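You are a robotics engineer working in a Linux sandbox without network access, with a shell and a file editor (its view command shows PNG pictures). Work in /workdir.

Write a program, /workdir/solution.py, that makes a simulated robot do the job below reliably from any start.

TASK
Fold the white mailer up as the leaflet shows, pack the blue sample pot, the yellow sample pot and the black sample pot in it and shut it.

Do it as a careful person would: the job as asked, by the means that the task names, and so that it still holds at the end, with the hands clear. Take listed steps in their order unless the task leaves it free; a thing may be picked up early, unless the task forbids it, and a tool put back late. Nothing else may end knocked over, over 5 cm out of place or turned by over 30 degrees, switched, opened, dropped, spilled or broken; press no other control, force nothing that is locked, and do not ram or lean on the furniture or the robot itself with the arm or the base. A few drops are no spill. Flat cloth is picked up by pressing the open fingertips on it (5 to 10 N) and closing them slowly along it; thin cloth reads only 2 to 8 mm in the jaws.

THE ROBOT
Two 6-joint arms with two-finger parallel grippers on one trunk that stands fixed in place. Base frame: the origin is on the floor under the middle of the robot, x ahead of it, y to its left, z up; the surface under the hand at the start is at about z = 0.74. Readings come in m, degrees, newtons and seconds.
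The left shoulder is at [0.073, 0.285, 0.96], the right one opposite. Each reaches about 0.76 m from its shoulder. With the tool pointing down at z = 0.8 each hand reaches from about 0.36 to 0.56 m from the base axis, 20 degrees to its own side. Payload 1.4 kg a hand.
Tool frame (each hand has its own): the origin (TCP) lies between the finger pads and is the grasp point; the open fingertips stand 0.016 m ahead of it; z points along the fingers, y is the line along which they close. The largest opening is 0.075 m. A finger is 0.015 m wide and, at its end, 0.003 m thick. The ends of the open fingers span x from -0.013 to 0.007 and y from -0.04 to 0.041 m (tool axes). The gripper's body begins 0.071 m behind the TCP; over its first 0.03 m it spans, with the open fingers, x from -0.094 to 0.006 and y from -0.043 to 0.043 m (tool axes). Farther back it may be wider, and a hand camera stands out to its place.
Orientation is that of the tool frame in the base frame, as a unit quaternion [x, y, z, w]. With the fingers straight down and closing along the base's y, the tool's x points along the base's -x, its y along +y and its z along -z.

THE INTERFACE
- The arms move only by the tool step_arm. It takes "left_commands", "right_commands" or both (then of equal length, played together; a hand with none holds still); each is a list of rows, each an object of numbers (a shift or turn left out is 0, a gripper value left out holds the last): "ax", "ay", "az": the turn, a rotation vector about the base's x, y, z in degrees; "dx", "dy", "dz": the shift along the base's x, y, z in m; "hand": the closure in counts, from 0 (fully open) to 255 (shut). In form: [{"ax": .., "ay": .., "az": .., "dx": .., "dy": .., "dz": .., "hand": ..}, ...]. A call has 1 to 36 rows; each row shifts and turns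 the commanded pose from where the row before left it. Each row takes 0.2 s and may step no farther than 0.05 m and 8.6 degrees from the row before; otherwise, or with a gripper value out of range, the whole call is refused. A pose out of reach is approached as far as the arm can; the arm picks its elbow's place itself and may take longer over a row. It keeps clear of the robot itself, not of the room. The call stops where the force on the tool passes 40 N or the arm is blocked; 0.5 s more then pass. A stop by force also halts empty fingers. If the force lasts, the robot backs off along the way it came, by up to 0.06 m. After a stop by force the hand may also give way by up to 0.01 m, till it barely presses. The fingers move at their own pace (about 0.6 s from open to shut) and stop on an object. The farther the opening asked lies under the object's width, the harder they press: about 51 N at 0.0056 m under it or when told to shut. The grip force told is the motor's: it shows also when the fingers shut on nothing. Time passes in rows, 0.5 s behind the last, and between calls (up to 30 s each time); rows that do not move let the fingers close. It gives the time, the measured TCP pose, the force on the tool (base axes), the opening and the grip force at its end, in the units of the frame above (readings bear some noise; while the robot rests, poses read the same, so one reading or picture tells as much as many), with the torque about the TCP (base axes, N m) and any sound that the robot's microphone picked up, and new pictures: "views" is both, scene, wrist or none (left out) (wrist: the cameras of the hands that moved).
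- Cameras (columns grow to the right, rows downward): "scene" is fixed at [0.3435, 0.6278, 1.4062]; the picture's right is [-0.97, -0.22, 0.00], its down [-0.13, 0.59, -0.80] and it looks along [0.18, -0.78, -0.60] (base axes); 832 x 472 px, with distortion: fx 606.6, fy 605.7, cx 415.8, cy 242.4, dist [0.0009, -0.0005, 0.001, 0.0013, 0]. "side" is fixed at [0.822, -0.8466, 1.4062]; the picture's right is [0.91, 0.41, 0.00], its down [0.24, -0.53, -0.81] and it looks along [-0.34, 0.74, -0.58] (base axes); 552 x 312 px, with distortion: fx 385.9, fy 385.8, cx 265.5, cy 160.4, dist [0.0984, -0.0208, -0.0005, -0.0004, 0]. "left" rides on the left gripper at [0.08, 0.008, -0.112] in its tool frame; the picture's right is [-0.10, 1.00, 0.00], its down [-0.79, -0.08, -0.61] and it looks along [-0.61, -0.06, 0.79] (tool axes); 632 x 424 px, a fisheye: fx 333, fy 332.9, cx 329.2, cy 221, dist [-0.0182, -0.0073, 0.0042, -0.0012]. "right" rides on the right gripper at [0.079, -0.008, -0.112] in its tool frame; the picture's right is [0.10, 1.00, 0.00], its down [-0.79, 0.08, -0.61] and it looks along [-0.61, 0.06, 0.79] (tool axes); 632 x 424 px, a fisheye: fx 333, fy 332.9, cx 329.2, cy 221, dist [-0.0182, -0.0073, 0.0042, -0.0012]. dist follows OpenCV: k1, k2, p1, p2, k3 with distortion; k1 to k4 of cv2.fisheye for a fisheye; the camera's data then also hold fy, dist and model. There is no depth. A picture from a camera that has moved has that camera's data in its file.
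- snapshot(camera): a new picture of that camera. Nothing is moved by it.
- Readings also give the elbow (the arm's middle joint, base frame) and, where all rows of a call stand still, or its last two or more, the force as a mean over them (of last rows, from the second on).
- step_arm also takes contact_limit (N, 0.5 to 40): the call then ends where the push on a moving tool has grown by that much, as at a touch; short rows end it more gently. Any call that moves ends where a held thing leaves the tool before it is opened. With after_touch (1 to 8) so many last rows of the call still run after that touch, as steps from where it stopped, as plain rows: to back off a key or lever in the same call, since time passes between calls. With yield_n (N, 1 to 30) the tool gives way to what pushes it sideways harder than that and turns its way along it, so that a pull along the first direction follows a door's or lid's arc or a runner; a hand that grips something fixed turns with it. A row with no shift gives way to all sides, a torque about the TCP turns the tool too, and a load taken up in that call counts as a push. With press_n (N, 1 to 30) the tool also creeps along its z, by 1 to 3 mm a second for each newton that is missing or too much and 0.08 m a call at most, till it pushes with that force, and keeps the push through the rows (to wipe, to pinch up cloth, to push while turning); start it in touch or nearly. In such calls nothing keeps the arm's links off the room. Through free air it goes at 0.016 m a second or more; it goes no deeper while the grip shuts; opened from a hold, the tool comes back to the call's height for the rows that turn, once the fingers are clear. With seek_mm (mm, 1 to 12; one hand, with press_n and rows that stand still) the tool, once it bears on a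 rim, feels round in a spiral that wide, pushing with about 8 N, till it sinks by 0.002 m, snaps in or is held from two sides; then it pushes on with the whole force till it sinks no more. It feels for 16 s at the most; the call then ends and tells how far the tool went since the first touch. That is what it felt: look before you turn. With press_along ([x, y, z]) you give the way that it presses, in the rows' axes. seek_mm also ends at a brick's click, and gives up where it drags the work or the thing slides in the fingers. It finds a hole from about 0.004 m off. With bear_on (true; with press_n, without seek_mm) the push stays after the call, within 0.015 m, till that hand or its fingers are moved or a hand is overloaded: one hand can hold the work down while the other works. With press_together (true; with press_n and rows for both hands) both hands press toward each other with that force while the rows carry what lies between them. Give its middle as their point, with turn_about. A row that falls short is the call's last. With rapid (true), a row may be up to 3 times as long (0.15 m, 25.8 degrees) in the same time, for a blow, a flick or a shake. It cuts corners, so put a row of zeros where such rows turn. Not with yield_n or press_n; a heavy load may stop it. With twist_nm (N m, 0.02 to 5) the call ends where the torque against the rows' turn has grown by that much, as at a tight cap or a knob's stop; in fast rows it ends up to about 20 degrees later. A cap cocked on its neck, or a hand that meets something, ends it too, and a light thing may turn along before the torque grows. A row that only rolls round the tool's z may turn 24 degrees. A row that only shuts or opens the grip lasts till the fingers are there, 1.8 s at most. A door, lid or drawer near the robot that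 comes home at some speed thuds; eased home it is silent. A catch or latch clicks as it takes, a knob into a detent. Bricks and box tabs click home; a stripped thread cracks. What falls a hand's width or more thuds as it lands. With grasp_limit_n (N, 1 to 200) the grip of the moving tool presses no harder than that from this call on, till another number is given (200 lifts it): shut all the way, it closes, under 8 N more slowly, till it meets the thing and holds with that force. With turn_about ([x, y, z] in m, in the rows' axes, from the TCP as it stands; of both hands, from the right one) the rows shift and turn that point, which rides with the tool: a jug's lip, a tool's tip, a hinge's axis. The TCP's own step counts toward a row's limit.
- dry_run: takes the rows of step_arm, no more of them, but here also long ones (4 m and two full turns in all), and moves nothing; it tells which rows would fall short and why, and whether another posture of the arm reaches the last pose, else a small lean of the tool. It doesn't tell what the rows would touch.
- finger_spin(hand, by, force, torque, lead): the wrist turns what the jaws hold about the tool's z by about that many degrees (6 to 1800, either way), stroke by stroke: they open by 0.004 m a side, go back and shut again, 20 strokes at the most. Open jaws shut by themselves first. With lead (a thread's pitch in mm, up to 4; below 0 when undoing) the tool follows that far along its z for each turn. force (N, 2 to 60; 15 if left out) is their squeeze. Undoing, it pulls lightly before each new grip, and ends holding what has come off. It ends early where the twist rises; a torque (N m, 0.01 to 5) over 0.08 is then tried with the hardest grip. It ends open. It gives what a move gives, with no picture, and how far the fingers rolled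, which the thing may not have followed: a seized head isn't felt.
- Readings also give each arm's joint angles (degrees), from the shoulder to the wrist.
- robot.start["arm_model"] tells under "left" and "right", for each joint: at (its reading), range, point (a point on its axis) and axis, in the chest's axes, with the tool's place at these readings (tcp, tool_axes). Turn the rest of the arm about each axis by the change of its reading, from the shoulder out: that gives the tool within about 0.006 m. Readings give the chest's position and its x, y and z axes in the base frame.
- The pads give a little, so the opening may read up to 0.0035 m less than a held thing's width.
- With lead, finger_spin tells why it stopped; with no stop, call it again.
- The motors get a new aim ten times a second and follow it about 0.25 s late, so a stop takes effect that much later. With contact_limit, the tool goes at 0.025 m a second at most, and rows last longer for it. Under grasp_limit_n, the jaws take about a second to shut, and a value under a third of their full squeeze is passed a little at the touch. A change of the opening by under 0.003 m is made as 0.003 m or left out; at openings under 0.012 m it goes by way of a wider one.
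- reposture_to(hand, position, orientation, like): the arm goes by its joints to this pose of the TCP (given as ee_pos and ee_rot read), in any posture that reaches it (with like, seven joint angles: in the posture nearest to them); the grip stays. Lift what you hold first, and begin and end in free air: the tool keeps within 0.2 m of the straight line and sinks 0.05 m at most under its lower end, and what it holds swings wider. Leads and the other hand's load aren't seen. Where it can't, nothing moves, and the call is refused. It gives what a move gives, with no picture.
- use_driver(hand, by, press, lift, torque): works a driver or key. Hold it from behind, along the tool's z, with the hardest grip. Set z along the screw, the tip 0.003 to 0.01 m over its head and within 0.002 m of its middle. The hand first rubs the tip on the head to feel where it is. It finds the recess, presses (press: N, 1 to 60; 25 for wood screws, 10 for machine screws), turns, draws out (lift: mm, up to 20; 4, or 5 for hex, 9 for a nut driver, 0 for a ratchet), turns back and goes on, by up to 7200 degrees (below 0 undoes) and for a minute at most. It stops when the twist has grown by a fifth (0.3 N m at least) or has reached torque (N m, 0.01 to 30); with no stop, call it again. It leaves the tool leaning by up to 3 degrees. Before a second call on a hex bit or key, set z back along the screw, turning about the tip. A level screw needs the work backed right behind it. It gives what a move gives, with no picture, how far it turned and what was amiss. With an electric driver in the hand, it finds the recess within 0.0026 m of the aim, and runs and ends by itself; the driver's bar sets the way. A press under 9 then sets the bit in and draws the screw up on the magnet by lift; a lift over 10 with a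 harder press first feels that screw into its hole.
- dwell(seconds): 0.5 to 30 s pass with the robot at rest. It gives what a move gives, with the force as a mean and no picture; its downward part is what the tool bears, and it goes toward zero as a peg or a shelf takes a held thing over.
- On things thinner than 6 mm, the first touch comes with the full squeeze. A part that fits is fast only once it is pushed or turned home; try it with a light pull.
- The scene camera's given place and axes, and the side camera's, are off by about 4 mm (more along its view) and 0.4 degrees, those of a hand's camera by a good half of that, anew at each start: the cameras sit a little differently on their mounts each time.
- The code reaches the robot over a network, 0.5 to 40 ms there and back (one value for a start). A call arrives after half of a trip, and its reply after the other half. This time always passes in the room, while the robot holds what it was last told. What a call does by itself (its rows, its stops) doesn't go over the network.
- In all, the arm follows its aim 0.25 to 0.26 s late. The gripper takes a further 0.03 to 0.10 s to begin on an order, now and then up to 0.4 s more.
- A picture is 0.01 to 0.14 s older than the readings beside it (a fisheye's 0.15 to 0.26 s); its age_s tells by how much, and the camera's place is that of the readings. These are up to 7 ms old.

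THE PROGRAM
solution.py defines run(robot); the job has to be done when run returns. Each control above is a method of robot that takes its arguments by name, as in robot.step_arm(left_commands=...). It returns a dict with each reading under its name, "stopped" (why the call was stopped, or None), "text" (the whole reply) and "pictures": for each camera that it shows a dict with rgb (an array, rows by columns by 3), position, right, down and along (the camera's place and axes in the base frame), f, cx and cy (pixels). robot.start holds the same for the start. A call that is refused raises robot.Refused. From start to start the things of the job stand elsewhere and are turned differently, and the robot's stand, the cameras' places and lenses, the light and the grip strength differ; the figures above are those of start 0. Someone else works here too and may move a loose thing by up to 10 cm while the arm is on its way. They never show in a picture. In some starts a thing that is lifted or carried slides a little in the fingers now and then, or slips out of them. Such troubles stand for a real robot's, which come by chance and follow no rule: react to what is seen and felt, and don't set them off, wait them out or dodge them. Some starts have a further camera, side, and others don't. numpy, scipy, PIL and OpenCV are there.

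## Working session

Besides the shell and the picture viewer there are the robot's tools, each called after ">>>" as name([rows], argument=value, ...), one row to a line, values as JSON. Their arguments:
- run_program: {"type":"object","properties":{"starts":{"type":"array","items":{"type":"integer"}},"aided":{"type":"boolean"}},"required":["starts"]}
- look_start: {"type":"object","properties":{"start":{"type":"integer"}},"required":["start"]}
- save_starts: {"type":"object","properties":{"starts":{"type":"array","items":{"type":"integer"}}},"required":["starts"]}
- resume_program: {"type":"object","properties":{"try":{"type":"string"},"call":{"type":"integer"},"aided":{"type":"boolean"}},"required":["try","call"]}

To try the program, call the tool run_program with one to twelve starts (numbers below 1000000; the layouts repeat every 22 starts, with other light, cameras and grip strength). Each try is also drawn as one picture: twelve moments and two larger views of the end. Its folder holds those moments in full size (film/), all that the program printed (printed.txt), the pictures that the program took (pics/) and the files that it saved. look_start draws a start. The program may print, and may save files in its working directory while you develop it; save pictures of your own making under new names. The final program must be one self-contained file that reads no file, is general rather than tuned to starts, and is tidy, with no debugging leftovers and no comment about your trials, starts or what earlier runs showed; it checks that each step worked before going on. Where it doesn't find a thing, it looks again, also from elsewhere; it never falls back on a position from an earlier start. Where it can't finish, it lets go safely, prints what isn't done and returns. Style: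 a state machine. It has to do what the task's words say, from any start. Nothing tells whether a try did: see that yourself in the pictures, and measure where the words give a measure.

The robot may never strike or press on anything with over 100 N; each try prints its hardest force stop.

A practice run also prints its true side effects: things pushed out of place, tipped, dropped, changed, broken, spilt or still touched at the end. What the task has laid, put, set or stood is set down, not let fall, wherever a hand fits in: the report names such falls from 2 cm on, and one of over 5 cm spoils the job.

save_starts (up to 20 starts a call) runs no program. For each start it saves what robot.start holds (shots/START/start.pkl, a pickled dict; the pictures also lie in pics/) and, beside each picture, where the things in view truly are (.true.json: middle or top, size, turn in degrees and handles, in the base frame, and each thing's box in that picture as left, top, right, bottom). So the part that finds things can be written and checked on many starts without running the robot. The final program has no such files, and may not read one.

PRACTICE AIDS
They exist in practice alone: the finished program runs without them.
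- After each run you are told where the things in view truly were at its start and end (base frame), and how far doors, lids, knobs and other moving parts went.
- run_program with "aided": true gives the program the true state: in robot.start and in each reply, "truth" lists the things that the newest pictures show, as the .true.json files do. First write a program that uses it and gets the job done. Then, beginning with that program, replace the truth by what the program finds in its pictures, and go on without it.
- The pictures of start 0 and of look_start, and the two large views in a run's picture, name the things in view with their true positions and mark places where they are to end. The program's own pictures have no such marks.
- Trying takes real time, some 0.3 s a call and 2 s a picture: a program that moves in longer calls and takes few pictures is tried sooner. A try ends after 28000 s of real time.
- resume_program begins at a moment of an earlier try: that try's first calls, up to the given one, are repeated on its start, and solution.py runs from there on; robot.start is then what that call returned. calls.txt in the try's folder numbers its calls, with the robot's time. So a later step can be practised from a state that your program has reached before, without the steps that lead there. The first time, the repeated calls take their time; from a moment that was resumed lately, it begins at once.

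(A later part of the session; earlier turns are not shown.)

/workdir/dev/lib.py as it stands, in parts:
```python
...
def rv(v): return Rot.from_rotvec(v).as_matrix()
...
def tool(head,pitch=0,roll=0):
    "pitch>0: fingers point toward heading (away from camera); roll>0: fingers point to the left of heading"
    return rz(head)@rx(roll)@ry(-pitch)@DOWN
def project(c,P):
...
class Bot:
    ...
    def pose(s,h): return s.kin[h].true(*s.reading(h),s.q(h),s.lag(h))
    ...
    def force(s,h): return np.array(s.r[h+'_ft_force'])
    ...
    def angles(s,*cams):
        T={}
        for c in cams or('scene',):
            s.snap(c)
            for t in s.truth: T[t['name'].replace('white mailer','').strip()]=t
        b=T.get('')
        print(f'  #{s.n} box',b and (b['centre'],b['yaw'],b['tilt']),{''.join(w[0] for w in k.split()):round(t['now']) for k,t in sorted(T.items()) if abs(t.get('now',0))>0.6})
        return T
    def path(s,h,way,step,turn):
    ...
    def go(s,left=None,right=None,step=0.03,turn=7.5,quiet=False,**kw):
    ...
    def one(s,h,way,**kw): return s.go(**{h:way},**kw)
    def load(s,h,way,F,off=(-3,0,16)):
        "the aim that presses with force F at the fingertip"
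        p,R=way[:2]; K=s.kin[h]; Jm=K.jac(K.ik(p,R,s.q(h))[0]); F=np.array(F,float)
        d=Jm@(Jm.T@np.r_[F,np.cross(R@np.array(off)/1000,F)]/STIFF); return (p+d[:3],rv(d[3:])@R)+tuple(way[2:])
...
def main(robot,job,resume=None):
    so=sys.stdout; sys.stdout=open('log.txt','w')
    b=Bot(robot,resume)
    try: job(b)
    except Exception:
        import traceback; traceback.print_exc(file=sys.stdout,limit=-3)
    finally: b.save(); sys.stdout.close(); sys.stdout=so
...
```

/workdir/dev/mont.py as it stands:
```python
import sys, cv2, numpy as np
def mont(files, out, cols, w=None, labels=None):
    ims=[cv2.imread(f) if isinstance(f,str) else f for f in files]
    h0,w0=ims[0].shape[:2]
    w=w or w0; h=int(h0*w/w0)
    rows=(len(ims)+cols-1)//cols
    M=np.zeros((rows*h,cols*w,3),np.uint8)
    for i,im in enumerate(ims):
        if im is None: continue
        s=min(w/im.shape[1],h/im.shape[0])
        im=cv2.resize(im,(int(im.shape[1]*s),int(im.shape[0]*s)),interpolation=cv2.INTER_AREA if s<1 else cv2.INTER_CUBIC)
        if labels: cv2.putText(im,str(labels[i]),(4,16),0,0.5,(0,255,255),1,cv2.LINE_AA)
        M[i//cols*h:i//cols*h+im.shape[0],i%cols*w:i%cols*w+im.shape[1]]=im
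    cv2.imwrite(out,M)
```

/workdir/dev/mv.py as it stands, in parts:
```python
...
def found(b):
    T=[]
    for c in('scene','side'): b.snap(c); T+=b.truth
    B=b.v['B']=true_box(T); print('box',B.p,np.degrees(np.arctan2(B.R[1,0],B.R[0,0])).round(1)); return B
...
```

View /workdir/dev/m1.png

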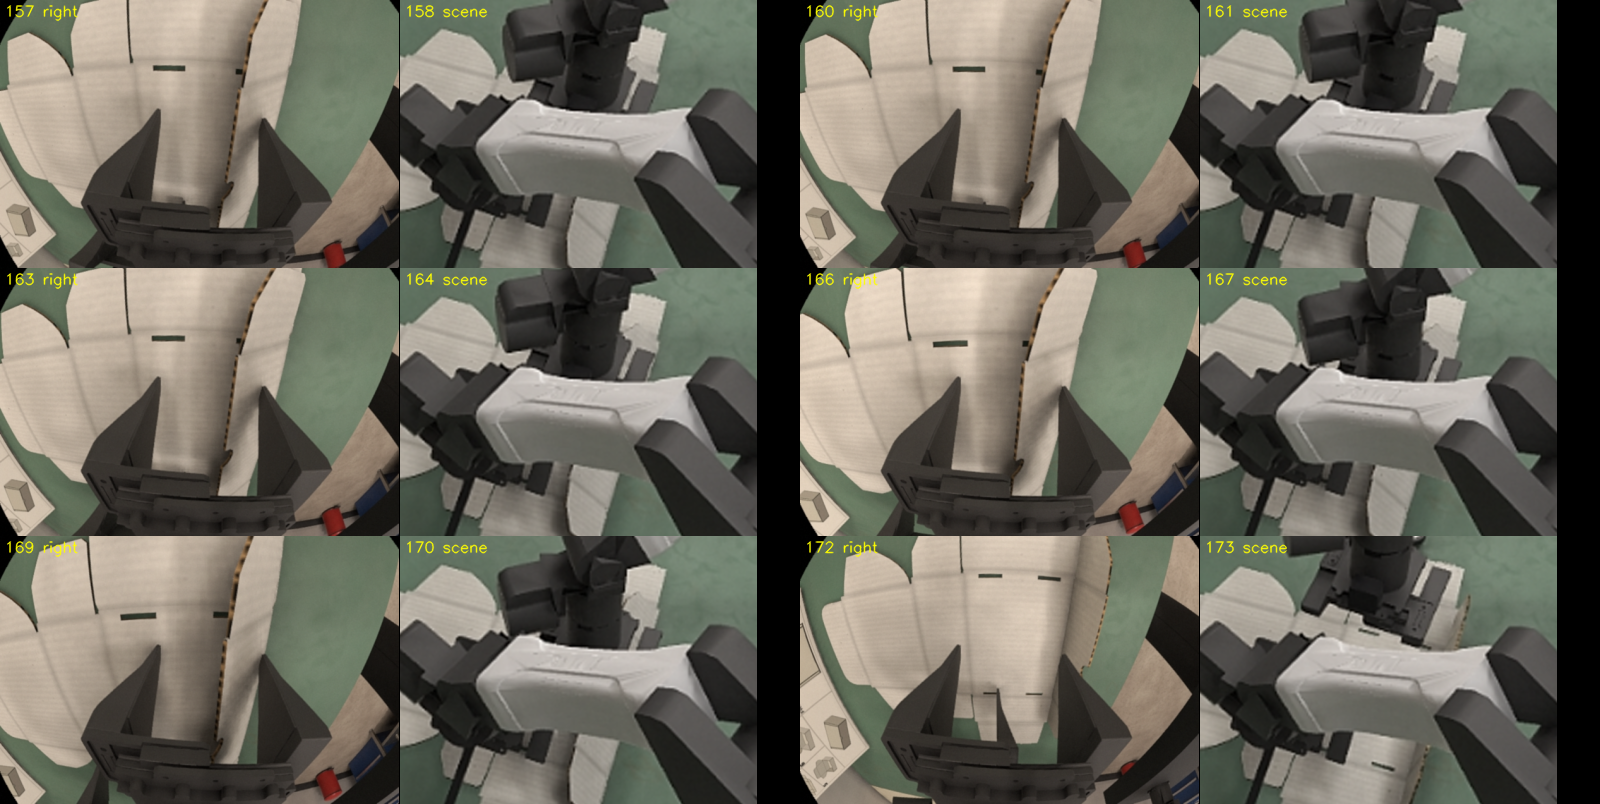

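```bash
cd /workdir; ls runs/034_start4 runs/040_start4; cat runs/034_start4/log.txt | cut -c1-160; cat runs/040_start4/log.txt | cut -c1-160 | head -50; tail -12 runs/034_start4/calls.txt | cut -c1-220
```

```text
runs/034_start4:
calls.txt
film
film.png
log.txt
pics
printed.txt
rec.pkl
shots.pkl
solution.py
state.pkl

runs/040_start4:
calls.txt
film
film.png
log.txt
pics
printed.txt
rec.pkl
shots.pkl
solution.py
state.pkl
[-58.1  43.    0.5] [-133.1   43.1   -1.8] [ 0.7 -1.2 18. ]
#86 l (-94 44 -0) e=(34 -15 35) F=(1 0 17) w=67.0
6.3
[-60.   43.4   0.6] [-127.    43.7   -1.7] [ 0.6  0.2 17.1]
-3 [-60.2  43.5   0.9] [-127.1   43.8    4.2] [-2.5  1.1 13.1] 0.0666  #88 box ([0.43, -0.001, 0.741], -94.0, 0) {'fw': 5}
-8 [-59.9  43.1   0.8] [-126.3   43.4    9.8] [-2.7  1.3 13.4] 0.0666  #90 box ([0.43, -0.001, 0.741], -94.0, 0) {'fw': 10}
-15 [-59.6  42.5   0.8] [-124.5   42.7   17.5] [-3.2  1.2 12.8] 0.064  #92 box ([0.43, -0.001, 0.741], -94.0, 0) {'fw': 18}
-25 [-58.9  42.2   0.6] [-119.8   42.2   28.4] [-4.2  2.6 14.4] 0.0636  #94 box ([0.43, -0.001, 0.741], -94.0, 0) {'fw': 28}
#95 l (-94 48 22) e=(0 0 0) F=(-1 -1 0) w=62.5 stopped in row 4 (left hand): the force on the tool passed its limit at 40 N (the readings are from after the sto
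-35 [-66.   49.    4.2] [-122.7   47.3   40. ] [-0.6 -0.5  0.3] 0.0625  #96 box ([0.432, -0.001, 0.741], -93.0, 0) {'fw': 11}
#97 l (-95 46 24) e=(-1 -1 2) F=(-3 2 3) w=74.7
#98 l (-96 46 24) e=(-9 0 -64) F=(-3 2 4) w=74.7 left hand out of reach, approached as far as the arm can: row 2 (row 2: joint 4 at its end (1 is at the shoulde
['left hand out of reach, approached as far as the arm can: row 2 (row 2: joint 4 at its end (1 is at the shoulder); short by 0.021 m and 1.0 degrees)']
Traceback (most recent call last):
  File "solution.py", line 16, in job
    b.one(h,[(None,None,0)]*2); b.one(h,[b.pose(h),B.at(x,y,70,L(-35),o)]); b.angles(h,'side')
                                ~~~~~^^^^^^^^^^^^^^^^^^^^^^^^^^^^^^^^^^^^^
  File "/workdir/dev/lib.py", line 151, in one
    def one(s,h,way,**kw): return s.go(**{h:way},**kw)
                                  ~~~~^^^^^^^^^^^^^^^^
  File "/workdir/dev/lib.py", line 147, in go
    if 'out of reach' in s.r['text']: print(extra); raise Halt('reach')
                                                    ^^^^^^^^^^^^^^^^^^^
lib.Halt: reach
#122 r (-135 -35 17) e=(-0 -0 -3) F=(1 -3 -0) w=0.0
#123 l (-1 216 115) e=(-1 -3 -5) F=(-6 0 -1) w=37.0
box [ 0.436 -0.004  0.74 ] -1.0
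  #126 box ([0.436, -0.004, 0.741], -91.0, 0) {'fw': 13}
#127 r (-107 -19 13) e=(-2 -1 -0) F=(-1 1 0) w=25.2
  #128 box ([0.436, -0.004, 0.741], -91.0, 0) {'fw': 13}
#129 r (-96 -18 36) e=(-1 0 -1) F=(-2 1 1) w=3.3
  #130 box ([0.445, -0.004, 0.743], -91.0, 1) {'bw': 1, 'fw': 34}
#131 r (-88 -15 40) e=(10 8 12) F=(-3 2 4) w=3.3
[-1.1  4.5  0.4] [-0.05, -0.42, -0.06]  #132 box ([0.449, -0.004, 0.741], -91.0, 0) {'fw': 46}
#133 r (-76 -16 48) e=(8 7 14) F=(-4 -2 4) w=3.3
[-0.9  3.7  0. ] [-0.09, -0.34, -0.06]  #134 box ([0.449, -0.005, 0.741], -91.0, 0) {'fw': 61}
#135 r (-61 -15 53) e=(6 5 17) F=(-8 -5 7) w=3.0
[-0.5  2.6  0.1] [-0.14, -0.31, -0.05]  #136 box ([0.449, -0.005, 0.741], -91.0, 0) {'fw': 77}
#137 r (-83 -19 43) e=(-1 -0 -3) F=(1 2 -1) w=60.7
  #138 box ([0.459, -0.005, 0.742], -91.0, 0) {'fw': 37}
#139 r (-70 -17 38) e=(9 1 10) F=(2 1 3) w=2.6
#140 r (-67 -16 39) e=(21 8 27) F=(-2 -1 7) w=2.6
[-1.   7.9  1.1] [0.12, -0.41, 0.07]  #141 box ([0.46, -0.006, 0.741], -92.0, 0) {'fw': 53}
#142 r (-57 -16 45) e=(21 7 28) F=(-3 -2 7) w=2.6
[-0.9  7.5  0.6] [-0.22, -0.34, -0.15]  #143 box ([0.46, -0.006, 0.741], -92.0, 0) {'fw': 68}
#144 r (-45 -15 47) e=(21 5 29) F=(-3 -2 10) w=2.6
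[-0.5  6.5  0.5] [-0.12, -0.3, -0.06]  #145 box ([0.46, -0.006, 0.741], -92.0, 0) {'fw': 82}
[-0.08, -0.31, -0.06]
  #147 box ([0.46, -0.006, 0.741], -92.0, 0) {'fw': 83}
#148 r (-75 -19 26) e=(0 0 -3) F=(1 1 -1) w=59.9
  #149 box ([0.462, -0.006, 0.742], -91.0, 0) {'fw': 48}
#150 r (-67 -15 37) e=(9 3 8) F=(1 1 2) w=2.6
#151 r (-64 -16 38) e=(19 7 22) F=(-2 0 6) w=2.6
[-0.4  6.7 -0. ] [-0.25, -0.3, -0.02]  #152 box ([0.452, -0.001, 0.741], -90.0, 0) {'fw': 65, 'row': 1}
#153 r (-54 -15 41) e=(16 5 22) F=(-3 -3 7) w=2.6
[-0.1  5.8 -0.4] [-0.3, -0.29, 0.04]  #154 box ([0.451, -0.001, 0.741], -90.0, 0) {'fw': 80, 'row': 1}
#155 r (-43 -15 41) e=(14 3 24) F=(-4 -3 8) w=2.6
[ 0.5  5.  -0.5] [-0.41, -0.24, 0.03]  #156 box ([0.451, -0.001, 0.741], -90.0, 0) {'fw': 94, 'rbe': 1, 'row': 1}
#157 r (-24 -6 40) e=(22 12 29) F=(-17 -13 12) w=2.6
[-2.7  7.8  1.1] [0.44, -1.1, 0.04]  #158 box ([0.458, 0.003, 0.741], -92.0, 0) {'fw': 109, 'rbe': 1}
#159 r (-75 -23 23) e=(-2 -4 -7) F=(0 1 -1) w=60.7
  #160 box ([0.456, 0.004, 0.742], -92.0, 0) {'fw': 55}
87 126.2 s step_arm
88 126.2 s snapshot
89 127.2 s step_arm
90 127.2 s snapshot
91 128.2 s step_arm
92 128.2 s snapshot
93 129.4 s step_arm
94 129.5 s snapshot
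95 130.9 s step_arm
96 130.9 s snapshot
97 132.1 s step_arm
98 133.2 s step_arm
```

```bash
cd /workdir; cat runs/034_start4/solution.py; cat runs/040_start4/solution.py; grep -n "#95" runs/034_start4/log.txt | cut -c1-400; python3 - <<'E'
import sys; sys.path.insert(0,'/workdir/dev')
from lib import *
st=pickle.load(open('/workdir/runs/027_start4/state.pkl','rb')); c,k,v=pickle.loads(st[83]); print(c, v['B'].p, v.keys())
E
```

```text
import sys; sys.path.insert(0,'/workdir/dev')
from lib import *
from mv import *
def run(robot): main(robot,job,resume=('027_start4',83))
def job(b):
    B=b.v['B']
    h='left'; y=45; L=lambda r:tool(-90,0,r)
    o=(-3,37.5*np.sign(L(0)[0,1]),16); oa=(-3,-o[1],16)
    at=lambda Z,r,g=None:B.at(-55,y,Z,L(r),o,g)
    b.go(right=[([.33,-.3,.9],tool(0))],left=[at(70,3,0),at(14,3)],quiet=True)
    b.one(h,[at(3,3),b.load(h,at(3,3),[0,0,-15],o)],step=.005,quiet=True); print(B.inv(b.pose(h),o),B.inv(b.pose(h),oa),b.force(h))
    b.one(h,[(None,None,255)]*2,grasp_limit_n=6); w=b.r[h+'_gripper_width']*1000; print(b.r[h+'_finger_force'])
    o=(-3,w/2*np.sign(o[1]),16); oa=(-3,-o[1],16); print(B.inv(b.pose(h),o),B.inv(b.pose(h),oa),b.force(h)); x=B.inv(b.pose(h),o)[0]
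    for r in(-3,-8,-15,-25,-35):
        b.one(h,[b.load(h,B.at(x,y,3,L(r),o),[0,0,-15],o)],turn=3,quiet=True);  print(r,B.inv(b.pose(h),o),B.inv(b.pose(h),oa),b.force(h),b.r[h+'_gripper_width'],end=''); b.angles(h)
    b.one(h,[(None,None,0)]*2); b.one(h,[b.pose(h),B.at(x,y,70,L(-35),o)]); b.angles(h,'side')
import sys; sys.path.insert(0,'/workdir/dev')
from lib import *
from mv import *
def run(robot): main(robot,job,resume=('039_start4',121))
def job(b):
    B=b.v['B']
    h='right'; y=-20; U=tool(85,0,-33); H=tool(-90,30,0)
    b.one(h,[b.pose(h),B.at(-128,-35,12,U),B.at(-135,-35,20,U)]); b.one('left',[b.pose('left'),B.at(25,25,60,H),B.at(0,220,120,tool(-30,10))]); 
    B=found(b); T=b.angles(h); a=T['front wall']['now']
    def at(a,r,lean,w=0,side=0,g=None):
        t=np.radians(a); R=tool(90,0,-lean); o=(-1.5,side*w/2*np.sign(R[0,1]),17)
        return B.at(-61.5-r*np.cos(t),y,1.5+r*np.sin(t),R,o,g)
    G=lambda w:255*(1-w/75)
    R=tool(90,0,-42); o=(-1.5,-12.5*np.sign(R[0,1]),17)
    b.one(h,[B.at(-135,y,25,R,o,G(25)),B.at(-128,y,5,R,o)+(.008,),B.at(-114,y,4,R,o)+(.005,)]); b.angles(h)
    b.one(h,[at(x,48,42,g=G(w)) for x,w in((24,18),(26,12),(30,6),(36,0),(42,0),(46,0))]); b.angles(h)
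    def stroke(a0,a1,r):
        for a in np.arange(a0,a1+1,15):
            b.one(h,[b.load(h,at(a,r,90-a),[0,0,-5])],turn=4); print(np.degrees(logR(b.cmd[h][1]@b.reading(h)[1].T)).round(1),b.r[h+'_torque'],end=''); b.angles(h)
    stroke(60,90,48)
    b.one(h,[at(90,48,0),at(75,48,15),at(65,48,25,g=G(60)),at(65,48,25),at(65,48,25)]); T=b.angles(h)
    b.one(h,[at(55,30,35),at(55,30,35,g=255)]+[(None,)]*3); stroke(60,90,30); wait(b,30); print(b.r[h+'_torque']); b.angles(h)
    b.one(h,[at(90,30,0),at(75,30,15),at(65,30,25,g=G(60)),at(65,30,25),at(65,30,25)]); T=b.angles(h)
    b.one(h,[at(60,30,30),at(60,30,30,g=255)]+[(None,)]*3); stroke(70,115,30)
    b.one(h,[at(90,30,0),at(75,30,15),at(70,30,20,g=G(60)),at(70,30,20),at(70,30,20)]); T=b.angles(h)
9:#95 l (-94 48 22) e=(0 0 0) F=(-1 -1 0) w=62.5 stopped in row 4 (left hand): the force on the tool passed its limit at 40 N (the readings are from after the stop); the commanded pose is now the measured one
{'left': (array([0.4263, 0.1254, 0.8262]), array([[-0.716 ,  0.6887,  0.1143],
       [ 0.6758,  0.7248, -0.1339],
       [-0.175 , -0.0186, -0.9844]])), 'right': (array([ 0.4276, -0.1193,  0.8281]), array([[-0.6964, -0.7009,  0.1541],
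       [-0.6831,  0.7132,  0.1573],
       [-0.2202,  0.0043, -0.9755]]))} [ 0.432 -0.001  0.74 ] dict_keys(['B', 'r'])
```

```bash
cd /workdir; cat > dev/prim.py <<'E'
from lib import *
from mv import *
G=lambda w:255*(1-min(w,75)/75)
def e2(a): return np.array([np.cos(np.radians(a)),np.sin(np.radians(a))])
class Plane:
    "upright plane across a hinge: u outward from o, Z up; lean>0 tips the hand's body outward; side +1 outer finger"
    def __init__(s,B,o,u,head,pitch=0):
        s.B=B; s.o=np.r_[o,0.]; s.u=np.r_[u,0.]; s.ax=np.cross([0,0,1],s.u); s.R0=tool(head,pitch); s.sg=np.sign(s.R0[:,1]@s.u)
    def off(s,side,w): return (-1.5,s.sg*side*w/2,17)
    def at(s,p,lean,side=0,w=0,g=None):
        return s.B.at(*(s.o+s.u*p[0]+[0,0,p[1]]),rv(s.ax*np.radians(lean))@s.R0,s.off(side,w),g)
    def F(s,f): return s.B.R@(s.u*f[0]+[0,0,f[1]])
    def load(s,b,h,p,lean,f,side=0,w=0,g=None): return b.load(h,s.at(p,lean,side,w,g),s.F(f),s.off(side,w))
    def inv(s,pose,side=0,w=0):
        P=s.B.inv(pose,s.off(side,w))-s.o; z=-s.B.R.T@pose[1][:,2]
        return np.array([P@s.u,P[2],P@s.ax,np.degrees(np.arctan2(z@s.u,z[2]))]).round(1)
def width(b,h): return b.r[h+'_gripper_width']*1000
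def pinch_up(b,h,P,u0,to=40,N=15):
    b.one(h,[P.at((u0,50),3,-1,75,0),P.at((u0,14),3,-1,75)],quiet=True)
    b.one(h,[P.at((u0,3),3,-1,75),P.load(b,h,(u0,3),3,(0,-N),-1,75)],step=.005,quiet=True); print('B',P.inv(b.pose(h),-1,75),'A',P.inv(b.pose(h),1,75))
    b.one(h,[(None,None,255)]*2,grasp_limit_n=6,quiet=True); w=width(b,h); u=P.inv(b.pose(h),-1,w)[0]; print('w',w,u)
    b.one(h,[P.load(b,h,(u,3),-r,(0,-N),-1,w) for r in np.linspace(0,to,5)],turn=3,quiet=True); w=width(b,h); print('B',P.inv(b.pose(h),-1,w),'A',P.inv(b.pose(h),1,w),w); b.angles(h)
    b.one(h,[P.at((u,3),-to,-1,w),P.at((u,6),-to+8,-1,75,0),P.at((u,25),-to+15,-1,75),P.at((u,50),0,-1,75)],grasp_limit_n=200,quiet=True)
def press(b,h,B,X,Y,R,N=15,g=255,Z=3,top=60):
    H=lambda Z:B.at(X,Y,Z,R,(-1.5,0,17),g)
    b.one(h,[H(top),H(Z+11)],quiet=True); b.one(h,[H(Z),b.load(h,H(Z),[0,0,-N])],step=.005,quiet=True); return H
def link(phi,beta,r,n=0): return np.array([0,1.5])+63*e2(phi)+6.9*e2(phi+beta/2)+r*e2(phi+beta)+n*e2(phi+beta-90)
E
cat > solution.py <<'E'
import sys; sys.path.insert(0,'/workdir/dev')
from prim import *
def run(robot): main(robot,job,resume=('027_start4',83))
def job(b):
    B=b.v['B']; h='right'
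    b.go(left=[B.at(0,200,100,tool(0))],right=[B.at(0,-190,70,tool(0))],quiet=True)
    P=Plane(B,(0,-93.2),(0,-1),0)
    pinch_up(b,h,P,66); b.angles(h); B=found(b); P=Plane(B,(0,-93.2),(0,-1),0)
    H=press(b,'left',B,0,40,tool(0,0,-30),12)
    b.one(h,[P.at((150,45),42,1,25,G(25)),P.at((137,8),42,1,25),P.at((135,4),42,1,25)+(.005,),P.at((121,4),42,1,25)+(.005,)]); b.angles(h)
    b.one(h,[P.at(link(f,be,r),42,g=G(w)) for f,be,r,w in((5,14,50,18),(6,16,48,12),(7,20,46,6),(8,26,44,0),(10,30,42,0),(10,34,42,0))]); b.angles(h)
    for f,be in((25,30),(45,25),(65,25),(85,25),(88,47)):
        b.one(h,[P.at(link(f,be,42),90-f-be)],turn=5,step=.015); b.angles(h)
    b.one(h,[P.at(link(70,20,42),0),P.at(link(50,12,42),28,g=G(40)),P.at(link(48,12,42),30),P.at(link(48,12,85),30)]); b.angles(h,'side')
E
python3 dev/fake.py 4
```

```text
calls 112 ok#108/5 {'reach right': (-159, 4, array([ 38.,  67.,  34.,  88., 114.,  60.]), array([ 0.408, -0.065,  0.855])), 'hh': (0, 4, (13, 12))}
#110/13 {'reach right': (-146, 0, array([ 36.,  66.,  34.,  88., 111.,  57.]), array([ 0.406, -0.076,  0.857]))}
```

```bash
cd /workdir/dev; cat > t.py <<'E'
from plan import *
k=K['right']; print(np.degrees(k.rng).round().T)
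for pitch in (0,15):
  for Z in(30,110):
    print('pitch',pitch,'Z',Z,'max inward lean (body to +y) / outward; rows x, cols y')
    for x in(.30,.34,.38,.42,.46,.5):
        row=[]
        for y in(-.25,-.2,-.15,-.1,-.05,0,.05):
            r=[]
            for sg in(-1,1):
                q=None; best=None
                for l in range(-20,71,5):
                    R=tool(0,pitch,sg*l); p=np.array([x,y,.74+Z/1000])-R@[0,0,.017]; q,e,m=k.ik(p,R,q)
                    if e<1e-4 and m>2: best=l
                r.append(best)
            row.append(f'{r[0]}/{r[1]}'.rjust(8))
        print(x,*row)
E
python3 t.py
```

```text
[[-148.  -88.    2.  -88.    2. -118.]
 [ 173.  118.  175.   88.  178.  118.]]
pitch 0 Z 30 max inward lean (body to +y) / outward; rows x, cols y
0.3    70/70    60/70    50/70    45/70    35/70    25/70    15/70
0.34    65/70    55/70    50/70    40/70    30/70    20/70    10/70
0.38    60/70    50/70    45/70    35/70    25/70    15/70     5/70
0.42    55/70    45/70    35/70    25/70    20/70    10/70  -5/None
0.46    50/70    40/70    30/70    20/70     5/70  -5/None -15/None
0.5    35/60    25/70    15/70   0/None -10/None -20/None None/None
pitch 0 Z 110 max inward lean (body to +y) / outward; rows x, cols y
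0.3    60/70    50/70    40/70    35/70    25/70    15/70    10/70
0.34    55/70    45/70    40/70    30/70    20/70    15/70     5/70
0.38    55/70    45/70    35/70    25/70    15/70     5/70   0/None
0.42    45/70    35/70    25/70    15/70    10/70     0/70   -10/70
0.46    40/65    25/70    15/70     5/70   0/None -10/None -20/None
0.5    20/55    10/70     0/70   -10/70 -20/None  None/25 None/None
pitch 15 Z 30 max inward lean (body to +y) / outward; rows x, cols y
0.3    70/70    70/70    60/70    50/70    45/70    35/70    25/70
0.34    70/70    65/70    60/70    50/70    40/70    30/70    25/70
0.38    70/70    65/70    55/70    50/70    40/70    30/70    20/70
0.42    70/70    65/70    55/70    45/70    35/70    25/70  10/None
0.46    70/70    60/70    50/70    40/70    25/70    15/70     5/70
0.5    65/70    55/70    40/70    30/70  15/None   5/None  -5/None
pitch 15 Z 110 max inward lean (body to +y) / outward; rows x, cols y
0.3    70/70    60/70    50/70    45/70    35/70    25/70    20/70
0.34    70/70    60/70    50/70    40/70    35/70    25/70    15/70
0.38    70/70    60/70    50/70    40/70    30/70    20/70    10/70
0.42    65/70    55/70    45/70    35/70    25/70    15/70     5/70
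0.46    65/70    55/70    45/70    30/70    20/70  10/None      0/0
0.5    60/70    50/70    35/70    20/70  10/None      0/0 -15/None
```

```bash
cd /workdir; sed -i 's/(0,-1),0)/(0,-1),0,12)/g; s/(85,25),(88,47))/(80,28))/; s/pinch_up(b,h,P,66)/pinch_up(b,h,P,66,38)/; s/P.at((137,8),42,1,25),P.at((135,4),42,1,25)+(.005,),P.at((121,4)/P.at((137,9),42,1,25),P.at((135,5),42,1,25)+(.005,),P.at((121,5)/' solution.py; python3 dev/fake.py 4
```

```text
calls 110 ok
```

>>> resume_program(try="027_start4", call=83, aided=true)

```text
start 4: the program ran to its end; ended at 151 s after 27 calls; force stops 0; side effects: sample box is still touched; picture: runs/043_start4/film.png
truly, at the start (base frame, m): white mailer middle [0.427, -0.021, 0.741], turned -105.0 degrees; blue sample pot middle [0.575, 0.373, 0.752], turned 164.0 degrees; white mailer inside top [0.431, -0.022, 0.743], turned -105.0 degrees; yellow sample pot middle [0.455, -0.353, 0.752], turned 140.0 degrees; black sample pot middle [0.515, -0.263, 0.752], turned 137.0 degrees; white mailer right inner wall middle [0.377, -0.209, 0.741], turned to 0.0 degrees (shut 90.0, open 0.0); white mailer right wall top middle [0.386, -0.176, 0.741], turned to 0.0 degrees (shut 90.0, open 0.0); white mailer left front ear middle [0.369, 0.116, 0.741], turned to -0.0 degrees (shut 90.0, open 0.0); white mailer right outer wall middle [0.395, -0.142, 0.741], turned to 0.0 degrees (shut 90.0, open 0.0); white mailer right front ear middle [0.308, -0.111, 0.741], turned to -0.0 degrees (shut 90.0, open 0.0); white mailer front wall middle [0.338, 0.003, 0.741], turned to 0.0 degrees (shut 90.0, open 0.0); white mailer right back ear middle [0.486, -0.158, 0.741], turned to 0.0 degrees (shut 90.0,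 open 0.0); white mailer left outer wall middle [0.459, 0.1, 0.741], turned to 0.0 degrees (shut 90.0, open 0.0); white mailer left wall top middle [0.468, 0.133, 0.741], turned to 0.0 degrees (shut 90.0, open 0.0); white mailer left inner wall middle [0.477, 0.166, 0.741], turned to 0.0 degrees (shut 90.0, open 0.0); white mailer back wall middle [0.517, -0.045, 0.741], turned to -0.0 degrees (shut 90.0, open 0.0)
truly, at the end (base frame, m): white mailer middle [0.429, -0.015, 0.741], turned -93.0 degrees; blue sample pot middle [0.575, 0.373, 0.752], turned 164.0 degrees; white mailer inside top [0.433, -0.015, 0.743], turned -93.0 degrees; yellow sample pot middle [0.455, -0.353, 0.752], turned 140.0 degrees; black sample pot middle [0.515, -0.263, 0.752], turned 137.0 degrees; white mailer left outer wall middle [0.435, 0.11, 0.742], turned to 0.0 degrees (shut 90.0, open 0.0); white mailer right inner wall middle [0.419, -0.191, 0.798], turned to 14.4 degrees (shut 90.0, open 0.0); white mailer front wall middle [0.336, -0.01, 0.742], turned to 0.0 degrees (shut 90.0, open 0.0); white mailer back wall middle [0.522, -0.02, 0.741], turned to 0.0 degrees (shut 90.0, open 0.0); white mailer left wall top middle [0.437, 0.144, 0.742], turned to 0.1 degrees (shut 90.0, open 0.0); white mailer right wall top middle [0.42, -0.166, 0.774], turned to 1.3 degrees (shut 90.0, open 0.0); white mailer left back ear middle [0.526, 0.097, 0.742], turned to 0.0 degrees (shut 90.0, open 0.0); white mailer left front ear middle [0.343, 0.107, 0.742], turned to 0.0 degrees (shut 90.0, open 0.0); white mailer right outer wall middle [0.422, -0.136, 0.757], turned to 29.3 degrees (shut 90.0, open 0.0); white mailer left inner wall middle [0.439, 0.179, 0.742], turned to -0.0 degrees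 (shut 90.0, open 0.0); white mailer right front ear middle [0.331, -0.127, 0.742], turned to 0.0 degrees (shut 90.0, open 0.0)
truly, parts that move: white mailer right inner wall turns from 90 (shut) to 0 (open) degrees: 0 at the start, 0 to 32.6 on the way, 14.4 at the end; white mailer right wall top turns from 90 (shut) to 0 (open) degrees: 0 at the start, -0.5 to 14.4 on the way, 1.3 at the end; white mailer left front ear turns from 90 (shut) to 0 (open) degrees: -0 at the start, -0 to -0 on the way, 0 at the end; white mailer right outer wall turns from 90 (shut) to 0 (open) degrees: 0 at the start, 0 to 66.4 on the way, 29.3 at the end; white mailer right front ear turns from 90 (shut) to 0 (open) degrees: -0 at the start, -0 to -0 on the way, 0 at the end; white mailer front wall turns from 90 (shut) to 0 (open) degrees: 0 at the start, 0 to 0 on the way, 0 at the end; white mailer right back ear turns from 90 (shut) to 0 (open) degrees: 0 at the start, 0 to 0 on the way, 0 at the end; white mailer left outer wall turns from 90 (shut) to 0 (open) degrees: 0 at the start, 0 to 0 on the way, 0 at the end
```

```bash
cd /workdir; python3 dev/v.py -k right,side -c 4 -w 400
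```

```text
/workdir/runs/043_start4
B [65.2  1.4 -1.9  1.5] A [140.1  -0.4  -1.2   1.5]
w 67.3 70.6
B [ 72.    2.6   0.7 -35.8] A [104.7  26.1   0.5 -35.8] 40.300000000000004
  #89 box ([0.431, -0.008, 0.742], -93.0, 0) {'riw': 3}
  #91 box ([0.429, -0.015, 0.742], -93.0, 0) {'riw': 3}
box [ 0.429 -0.015  0.74 ] -3.0
#96 r (3 -211 14) e=(1 -4 -1) F=(1 -1 0) w=25.2
  #97 box ([0.429, -0.015, 0.741], -93.0, 0) {'riw': 4}
#98 r (1 -198 44) e=(-0 -5 -2) F=(1 -4 1) w=1.9
  #99 box ([0.429, -0.015, 0.741], -93.0, 0) {'riw': 31, 'rwt': 14}
#100 r (1 -189 63) e=(-1 -7 -5) F=(2 -3 -1) w=1.9
  #101 box ([0.429, -0.015, 0.741], -93.0, 0) {'riw': 32, 'row': 10, 'rwt': 14}
#102 r (2 -170 86) e=(0 -12 -6) F=(-0 -3 -2) w=1.9
  #103 box ([0.429, -0.015, 0.741], -93.0, 0) {'riw': 33, 'row': 26, 'rwt': 14}
#104 r (2 -132 110) e=(0 -10 1) F=(-6 -6 1) w=1.9
  #105 box ([0.429, -0.015, 0.741], -93.0, 0) {'riw': 30, 'row': 49, 'rwt': 12}
#106 r (2 -99 118) e=(0 -8 6) F=(-3 -5 -0) w=1.9
  #107 box ([0.429, -0.015, 0.741], -93.0, 0) {'riw': 30, 'row': 66, 'rwt': 12}
#108 r (0 -182 124) e=(-1 1 -4) F=(-2 2 -3) w=40.0
  #110 box ([0.429, -0.015, 0.741], -93.0, 0) {'riw': 14, 'row': 29, 'rwt': 1}
```

View /workdir/dev/m1.png

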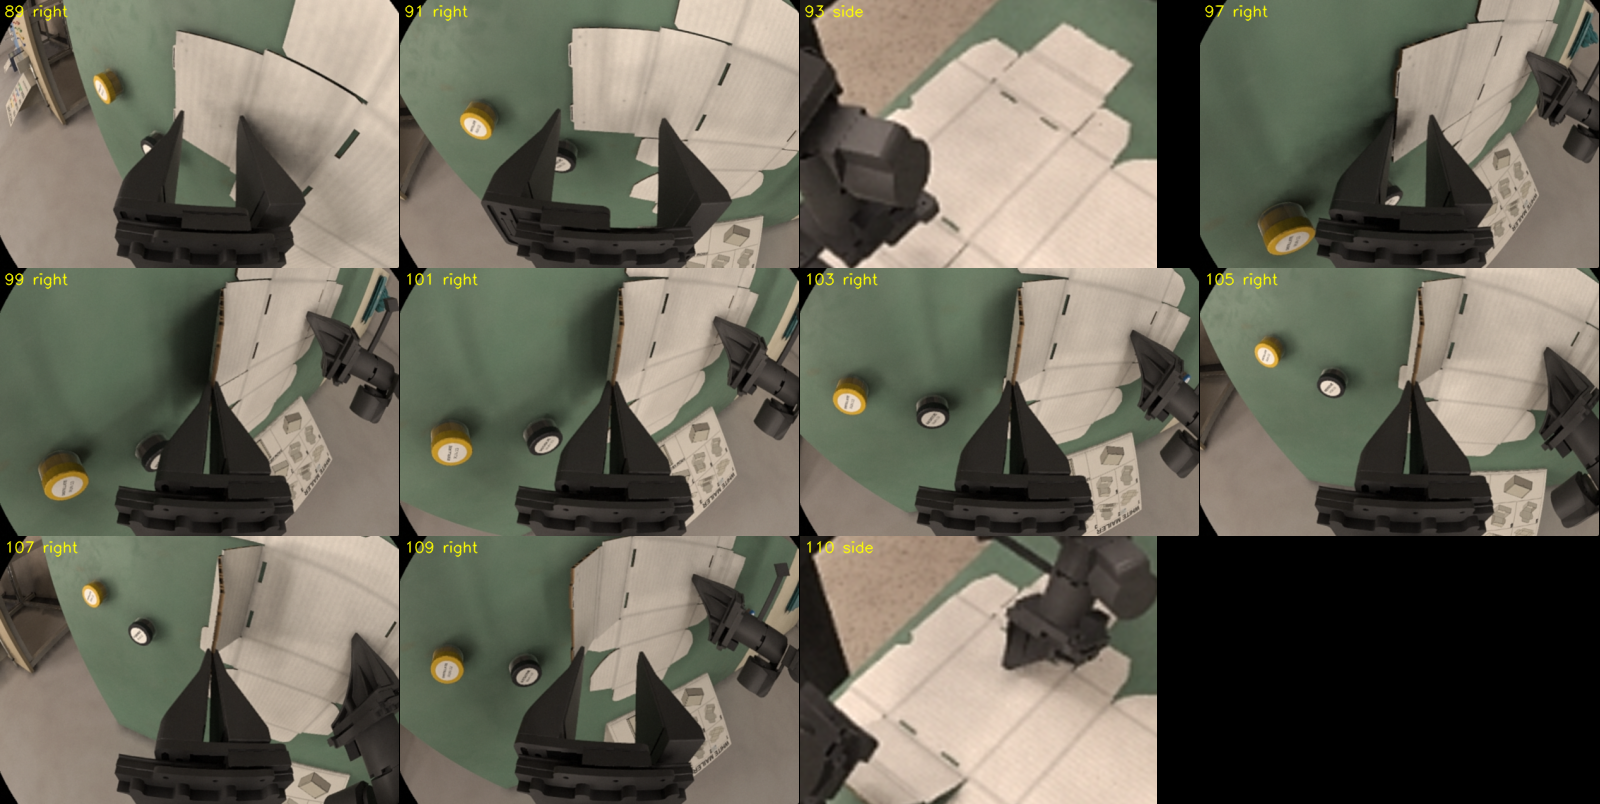

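```bash
cd /workdir; cat > solution.py <<'E'
import sys; sys.path.insert(0,'/workdir/dev')
from prim import *
def run(robot): main(robot,job,resume=('043_start4',110))
def job(b):
    B=b.v['B']; h='right'; P=Plane(B,(0,-93.2),(0,-1),0,12)
    b.one(h,[P.at(link(40,12,110),42,-1,55,G(55)),P.at(link(29,16,85,14),45,-1,55),P.at(link(29,16,44,10),45,-1,55)]); b.angles(h)
    bias=np.zeros(2)
    for f,be,l,w,n in((40,20,45,55,4),(55,30,45,55,4),(70,45,42,55,4),(82,65,38,55,3),(88,85,30,55,2),(90,105,22,50,1.5),(90,125,15,44,1.5),(90,145,8,33,1.5),(90,162,3,22,1.5),(90,180,0,9,1.5),(90,180,0,3,1.5)):
        p=link(f,be,44,n); b.one(h,[P.at(p+bias,l,-1,w,G(w))],step=.01,quiet=True); q=P.inv(b.pose(h),-1,width(b,h)); bias+=.7*(p-q[:2])
        print(f,be,p.round(),q,bias.round(),width(b,h),b.r[h+'_finger_force'],b.force(h),end=''); b.angles(h)
    b.one(h,[b.pose(h)+(G(40),),(None,),(None,)]); b.angles(h)
    b.one(h,[P.at((0,120),0,0,0)]); b.angles(h,'side')
E
python3 dev/fake.py 4
```

```text
calls 139 ok
```

>>> resume_program(try="043_start4", call=110, aided=true)

```text
start 4: the program ran to its end; ended at 169 s after 29 calls; force stops 0; side effects: sample box is still touched; sample box right inner is still touched; picture: runs/044_start4/film.png
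truly, at the start (base frame, m): white mailer middle [0.427, -0.021, 0.741], turned -105.0 degrees; blue sample pot middle [0.575, 0.373, 0.752], turned 164.0 degrees; white mailer inside top [0.431, -0.022, 0.743], turned -105.0 degrees; yellow sample pot middle [0.455, -0.353, 0.752], turned 140.0 degrees; black sample pot middle [0.515, -0.263, 0.752], turned 137.0 degrees; white mailer right inner wall middle [0.377, -0.209, 0.741], turned to 0.0 degrees (shut 90.0, open 0.0); white mailer right wall top middle [0.386, -0.176, 0.741], turned to 0.0 degrees (shut 90.0, open 0.0); white mailer left front ear middle [0.369, 0.116, 0.741], turned to -0.0 degrees (shut 90.0, open 0.0); white mailer right outer wall middle [0.395, -0.142, 0.741], turned to 0.0 degrees (shut 90.0, open 0.0); white mailer right front ear middle [0.308, -0.111, 0.741], turned to -0.0 degrees (shut 90.0, open 0.0); white mailer front wall middle [0.338, 0.003, 0.741], turned to 0.0 degrees (shut 90.0, open 0.0); white mailer right back ear middle [0.486, -0.158, 0.741], turned to 0.0 degrees (shut 90.0, open 0.0); white mailer left outer wall middle [0.459, 0.1, 0.741], turned to 0.0 degrees (shut 90.0, open 0.0); white mailer left wall top middle [0.468, 0.133, 0.741], turned to 0.0 degrees (shut 90.0, open 0.0); white mailer left inner wall middle [0.477, 0.166, 0.741], turned to 0.0 degrees (shut 90.0, open 0.0); white mailer back wall middle [0.517, -0.045, 0.741], turned to -0.0 degrees (shut 90.0, open 0.0)
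truly, at the end (base frame, m): white mailer middle [0.429, -0.015, 0.741], turned -93.0 degrees; blue sample pot middle [0.575, 0.373, 0.752], turned 164.0 degrees; white mailer inside top [0.433, -0.015, 0.743], turned -93.0 degrees; yellow sample pot middle [0.455, -0.353, 0.752], turned 140.0 degrees; black sample pot middle [0.515, -0.263, 0.752], turned 137.0 degrees; white mailer right inner wall middle [0.424, -0.097, 0.841], turned to 13.4 degrees (shut 90.0, open 0.0); white mailer right wall top middle [0.424, -0.106, 0.808], turned to 0.8 degrees (shut 90.0, open 0.0); white mailer left outer wall middle [0.435, 0.11, 0.741], turned to 0.0 degrees (shut 90.0, open 0.0); white mailer right outer wall middle [0.424, -0.107, 0.773], turned to 92.2 degrees (shut 90.0, open 0.0); white mailer back wall middle [0.522, -0.02, 0.741], turned to 0.0 degrees (shut 90.0, open 0.0); white mailer front wall middle [0.336, -0.01, 0.742], turned to 0.0 degrees (shut 90.0, open 0.0); white mailer left wall top middle [0.437, 0.145, 0.742], turned to 0.1 degrees (shut 90.0, open 0.0); white mailer left back ear middle [0.526, 0.097, 0.742], turned to 0.0 degrees (shut 90.0, open 0.0); white mailer left front ear middle [0.343, 0.107, 0.742], turned to 0.0 degrees (shut 90.0, open 0.0); white mailer left inner wall middle [0.439, 0.179, 0.742], turned to -0.0 degrees (shut 90.0, open 0.0); white mailer right front ear middle [0.331, -0.127, 0.742], turned to 0.0 degrees (shut 90.0, open 0.0)
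truly, parts that move: white mailer right inner wall turns from 90 (shut) to 0 (open) degrees: 0 at the start, 0 to 32.6 on the way, 13.4 at the end; white mailer right wall top turns from 90 (shut) to 0 (open) degrees: 0 at the start, -0.5 to 14.4 on the way, 0.8 at the end; white mailer left front ear turns from 90 (shut) to 0 (open) degrees: -0 at the start, -0 to -0 on the way, 0 at the end; white mailer right outer wall turns from 90 (shut) to 0 (open) degrees: 0 at the start, 0 to 138.5 on the way, 92.2 at the end; white mailer right front ear turns from 90 (shut) to 0 (open) degrees: -0 at the start, -0 to -0 on the way, 0 at the end; white mailer front wall turns from 90 (shut) to 0 (open) degrees: 0 at the start, 0 to 0 on the way, 0 at the end; white mailer right back ear turns from 90 (shut) to 0 (open) degrees: 0 at the start, 0 to 0 on the way, 0 at the end; white mailer left outer wall turns from 90 (shut) to 0 (open) degrees: 0 at the start, 0 to 0 on the way, 0 at the end
```

```bash
cd /workdir; python3 dev/v.py -k right,side -c 5 -w 320
```

```text
/workdir/runs/044_start4
#111 r (4 -213 44) e=(2 -1 2) F=(-0 -1 2) w=54.8
  #112 box ([0.429, -0.015, 0.741], -93.0, 0) {'riw': 14, 'row': 29, 'rwt': 1}
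40 20 [78. 83.] [79.9 80.4 -0.5 44.9] [-1.  2.] 54.800000000000004 0.1 [ 1.8 -0.9 -1.2]  #114 box ([0.429, -0.015, 0.741], -93.0, 0) {'riw': 14, 'row': 39, 'rwt': 1}
55 30 [ 46. 103.] [ 49.8 100.1   0.4  44.4] [-4.  4.] 54.800000000000004 0.0 [ 2.8 -1.4 -0.9]  #116 box ([0.429, -0.015, 0.741], -93.0, 0) {'riw': 17, 'row': 56, 'rwt': 3}
70 45 [  6. 109.] [  5.5 107.4  -1.1  41.5] [-3.  5.] 54.800000000000004 0.1 [ 2.4 -1.7 -0.7]  #118 box ([0.429, -0.015, 0.741], -93.0, 0) {'riw': 20, 'row': 77, 'rwt': 6}
82 65 [-29.  97.] [-30.6 101.9  -1.5  38. ] [-2.  2.] 54.800000000000004 0.1 [-5.4 -2.6  1.9]  #120 box ([0.429, -0.015, 0.741], -93.0, 0) {'riw': 20, 'row': 98, 'rwt': 6}
88 85 [-46.  77.] [-50.   86.    2.5  31.5] [ 1. -5.] 54.800000000000004 0.4 [-5.9 -3.4  2.1]  #122 box ([0.429, -0.015, 0.741], -93.0, 0) {'riw': 20, 'row': 113, 'rwt': 5}
90 105 [-48.  59.] [-52.8  63.2   3.1  24.1] [ 4. -8.] 50.0 0.3 [-2.7 -1.4  1.7]  #124 box ([0.429, -0.015, 0.741], -93.0, 0) {'riw': 18, 'row': 127, 'rwt': 4}
90 125 [-43.  44.] [-45.9  45.5   4.6  17.2] [ 6. -9.] 44.0 0.2 [-1.9 -0.5  1.7]  #126 box ([0.429, -0.015, 0.741], -93.0, 0) {'riw': 14, 'row': 138, 'rwt': 2}
90 145 [-33.  31.] [-33.4  33.1   4.4   9.9] [  6. -10.] 32.9 0.2 [-3.9 -2.9  4.1]  #128 box ([0.429, -0.015, 0.741], -93.0, 0) {'riw': 14, 'row': 138, 'rwt': 1}
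90 162 [-22.  24.] [-22.6  25.    6.3   5.2] [  7. -11.] 21.8 0.1 [-1.4  0.1  3.6]  #130 box ([0.429, -0.015, 0.741], -93.0, 0) {'riw': 14, 'row': 138, 'rwt': 1}
90 180 [-8. 20.] [-7.5 18.3  6.2  1.4] [ 6. -9.] 9.6 0.0 [-0.7 -0.6  2.7]  #132 box ([0.429, -0.015, 0.741], -93.0, 0) {'riw': 14, 'row': 122}
90 180 [-8. 20.] [-0.5 16.3  3.2  0.2] [ 0. -6.] 3.3 0.0 [-1.8 -1.3  1. ]  #134 box ([0.429, -0.015, 0.741], -93.0, 0) {'riw': 13, 'row': 106}
#135 r (5 -108 17) e=(-0 -11 -1) F=(2 -2 1) w=40.3
  #136 box ([0.429, -0.015, 0.741], -93.0, 0) {'riw': 13, 'row': 124}
#137 r (1 -100 116) e=(-0 -5 -5) F=(-1 -2 -3) w=40.3
  #139 box ([0.429, -0.015, 0.741], -93.0, 0) {'riw': 13, 'row': 92, 'rwt': 1}
```

View /workdir/dev/m1.png

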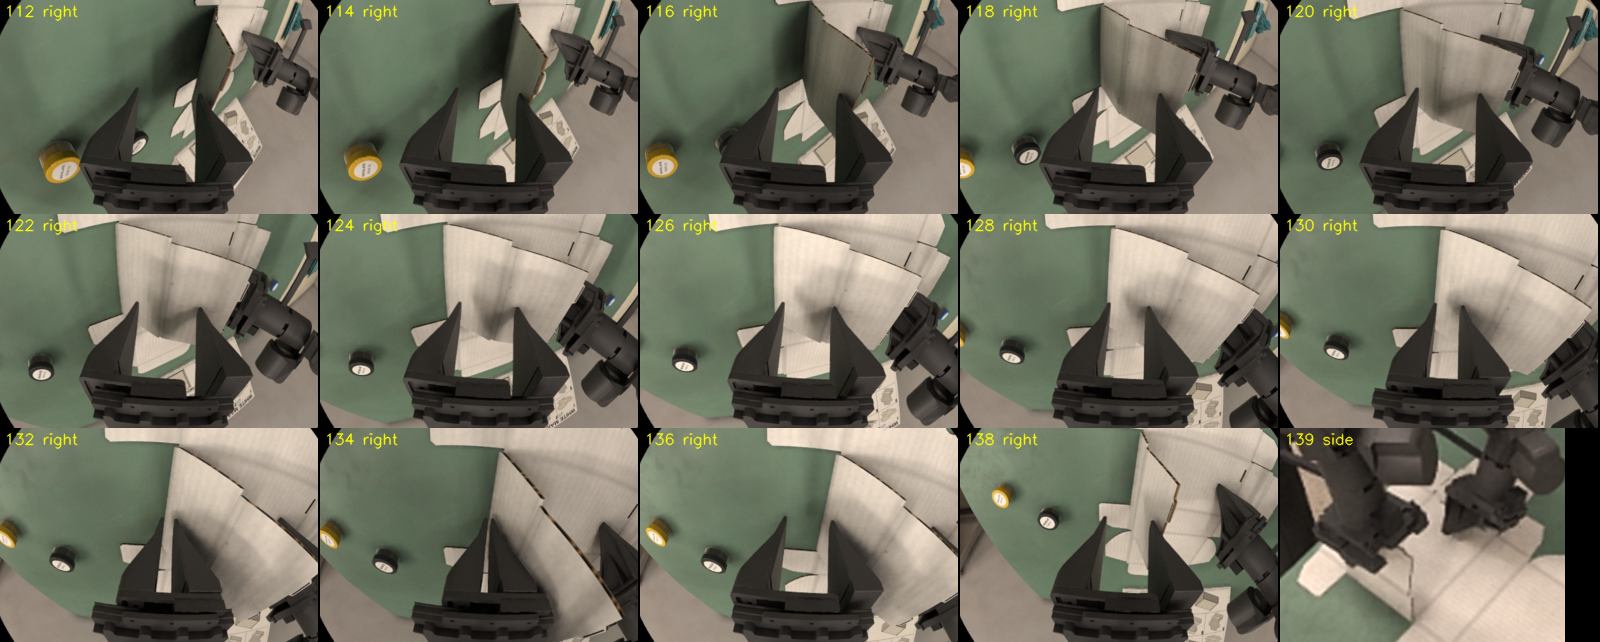

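```bash
cd /workdir/dev; cat > top.py <<'E'
import sys; sys.path.insert(0,'/workdir/dev')
from lib import *
from mont import *
def top(c,x0=.1,x1=1.0,y0=-.6,y1=.6,s=.004,z=.74):
    X,Y=np.meshgrid(np.arange(x1,x0,-s),np.arange(y1,y0,-s),indexing='ij'); P=np.stack([X,Y,0*X+z],-1)
    q=project(c,P).astype(np.float32); im=cv2.remap(c['rgb'],q[...,0],q[...,1],cv2.INTER_LINEAR); im[(P-c['position'])@np.array(c['along'])<.02]=0
    return im[...,::-1].copy()
if __name__=='__main__':
    ims=[]
    for i in range(22):
        st=pickle.load(open(f'/workdir/shots/{i}/start.pkl','rb')); im=top(st['pictures']['scene'])
        for x in(.2,.4,.7): cv2.line(im,(0,int((1-x)/.004)),(300,int((1-x)/.004)),(0,0,255),1)
        cv2.line(im,(150,0),(150,225),(0,0,255),1); ims.append(im)
    mont(ims,'/workdir/dev/m1.png',5,300,list(range(22)))
E
python3 top.py
```

```text
(no output)
```

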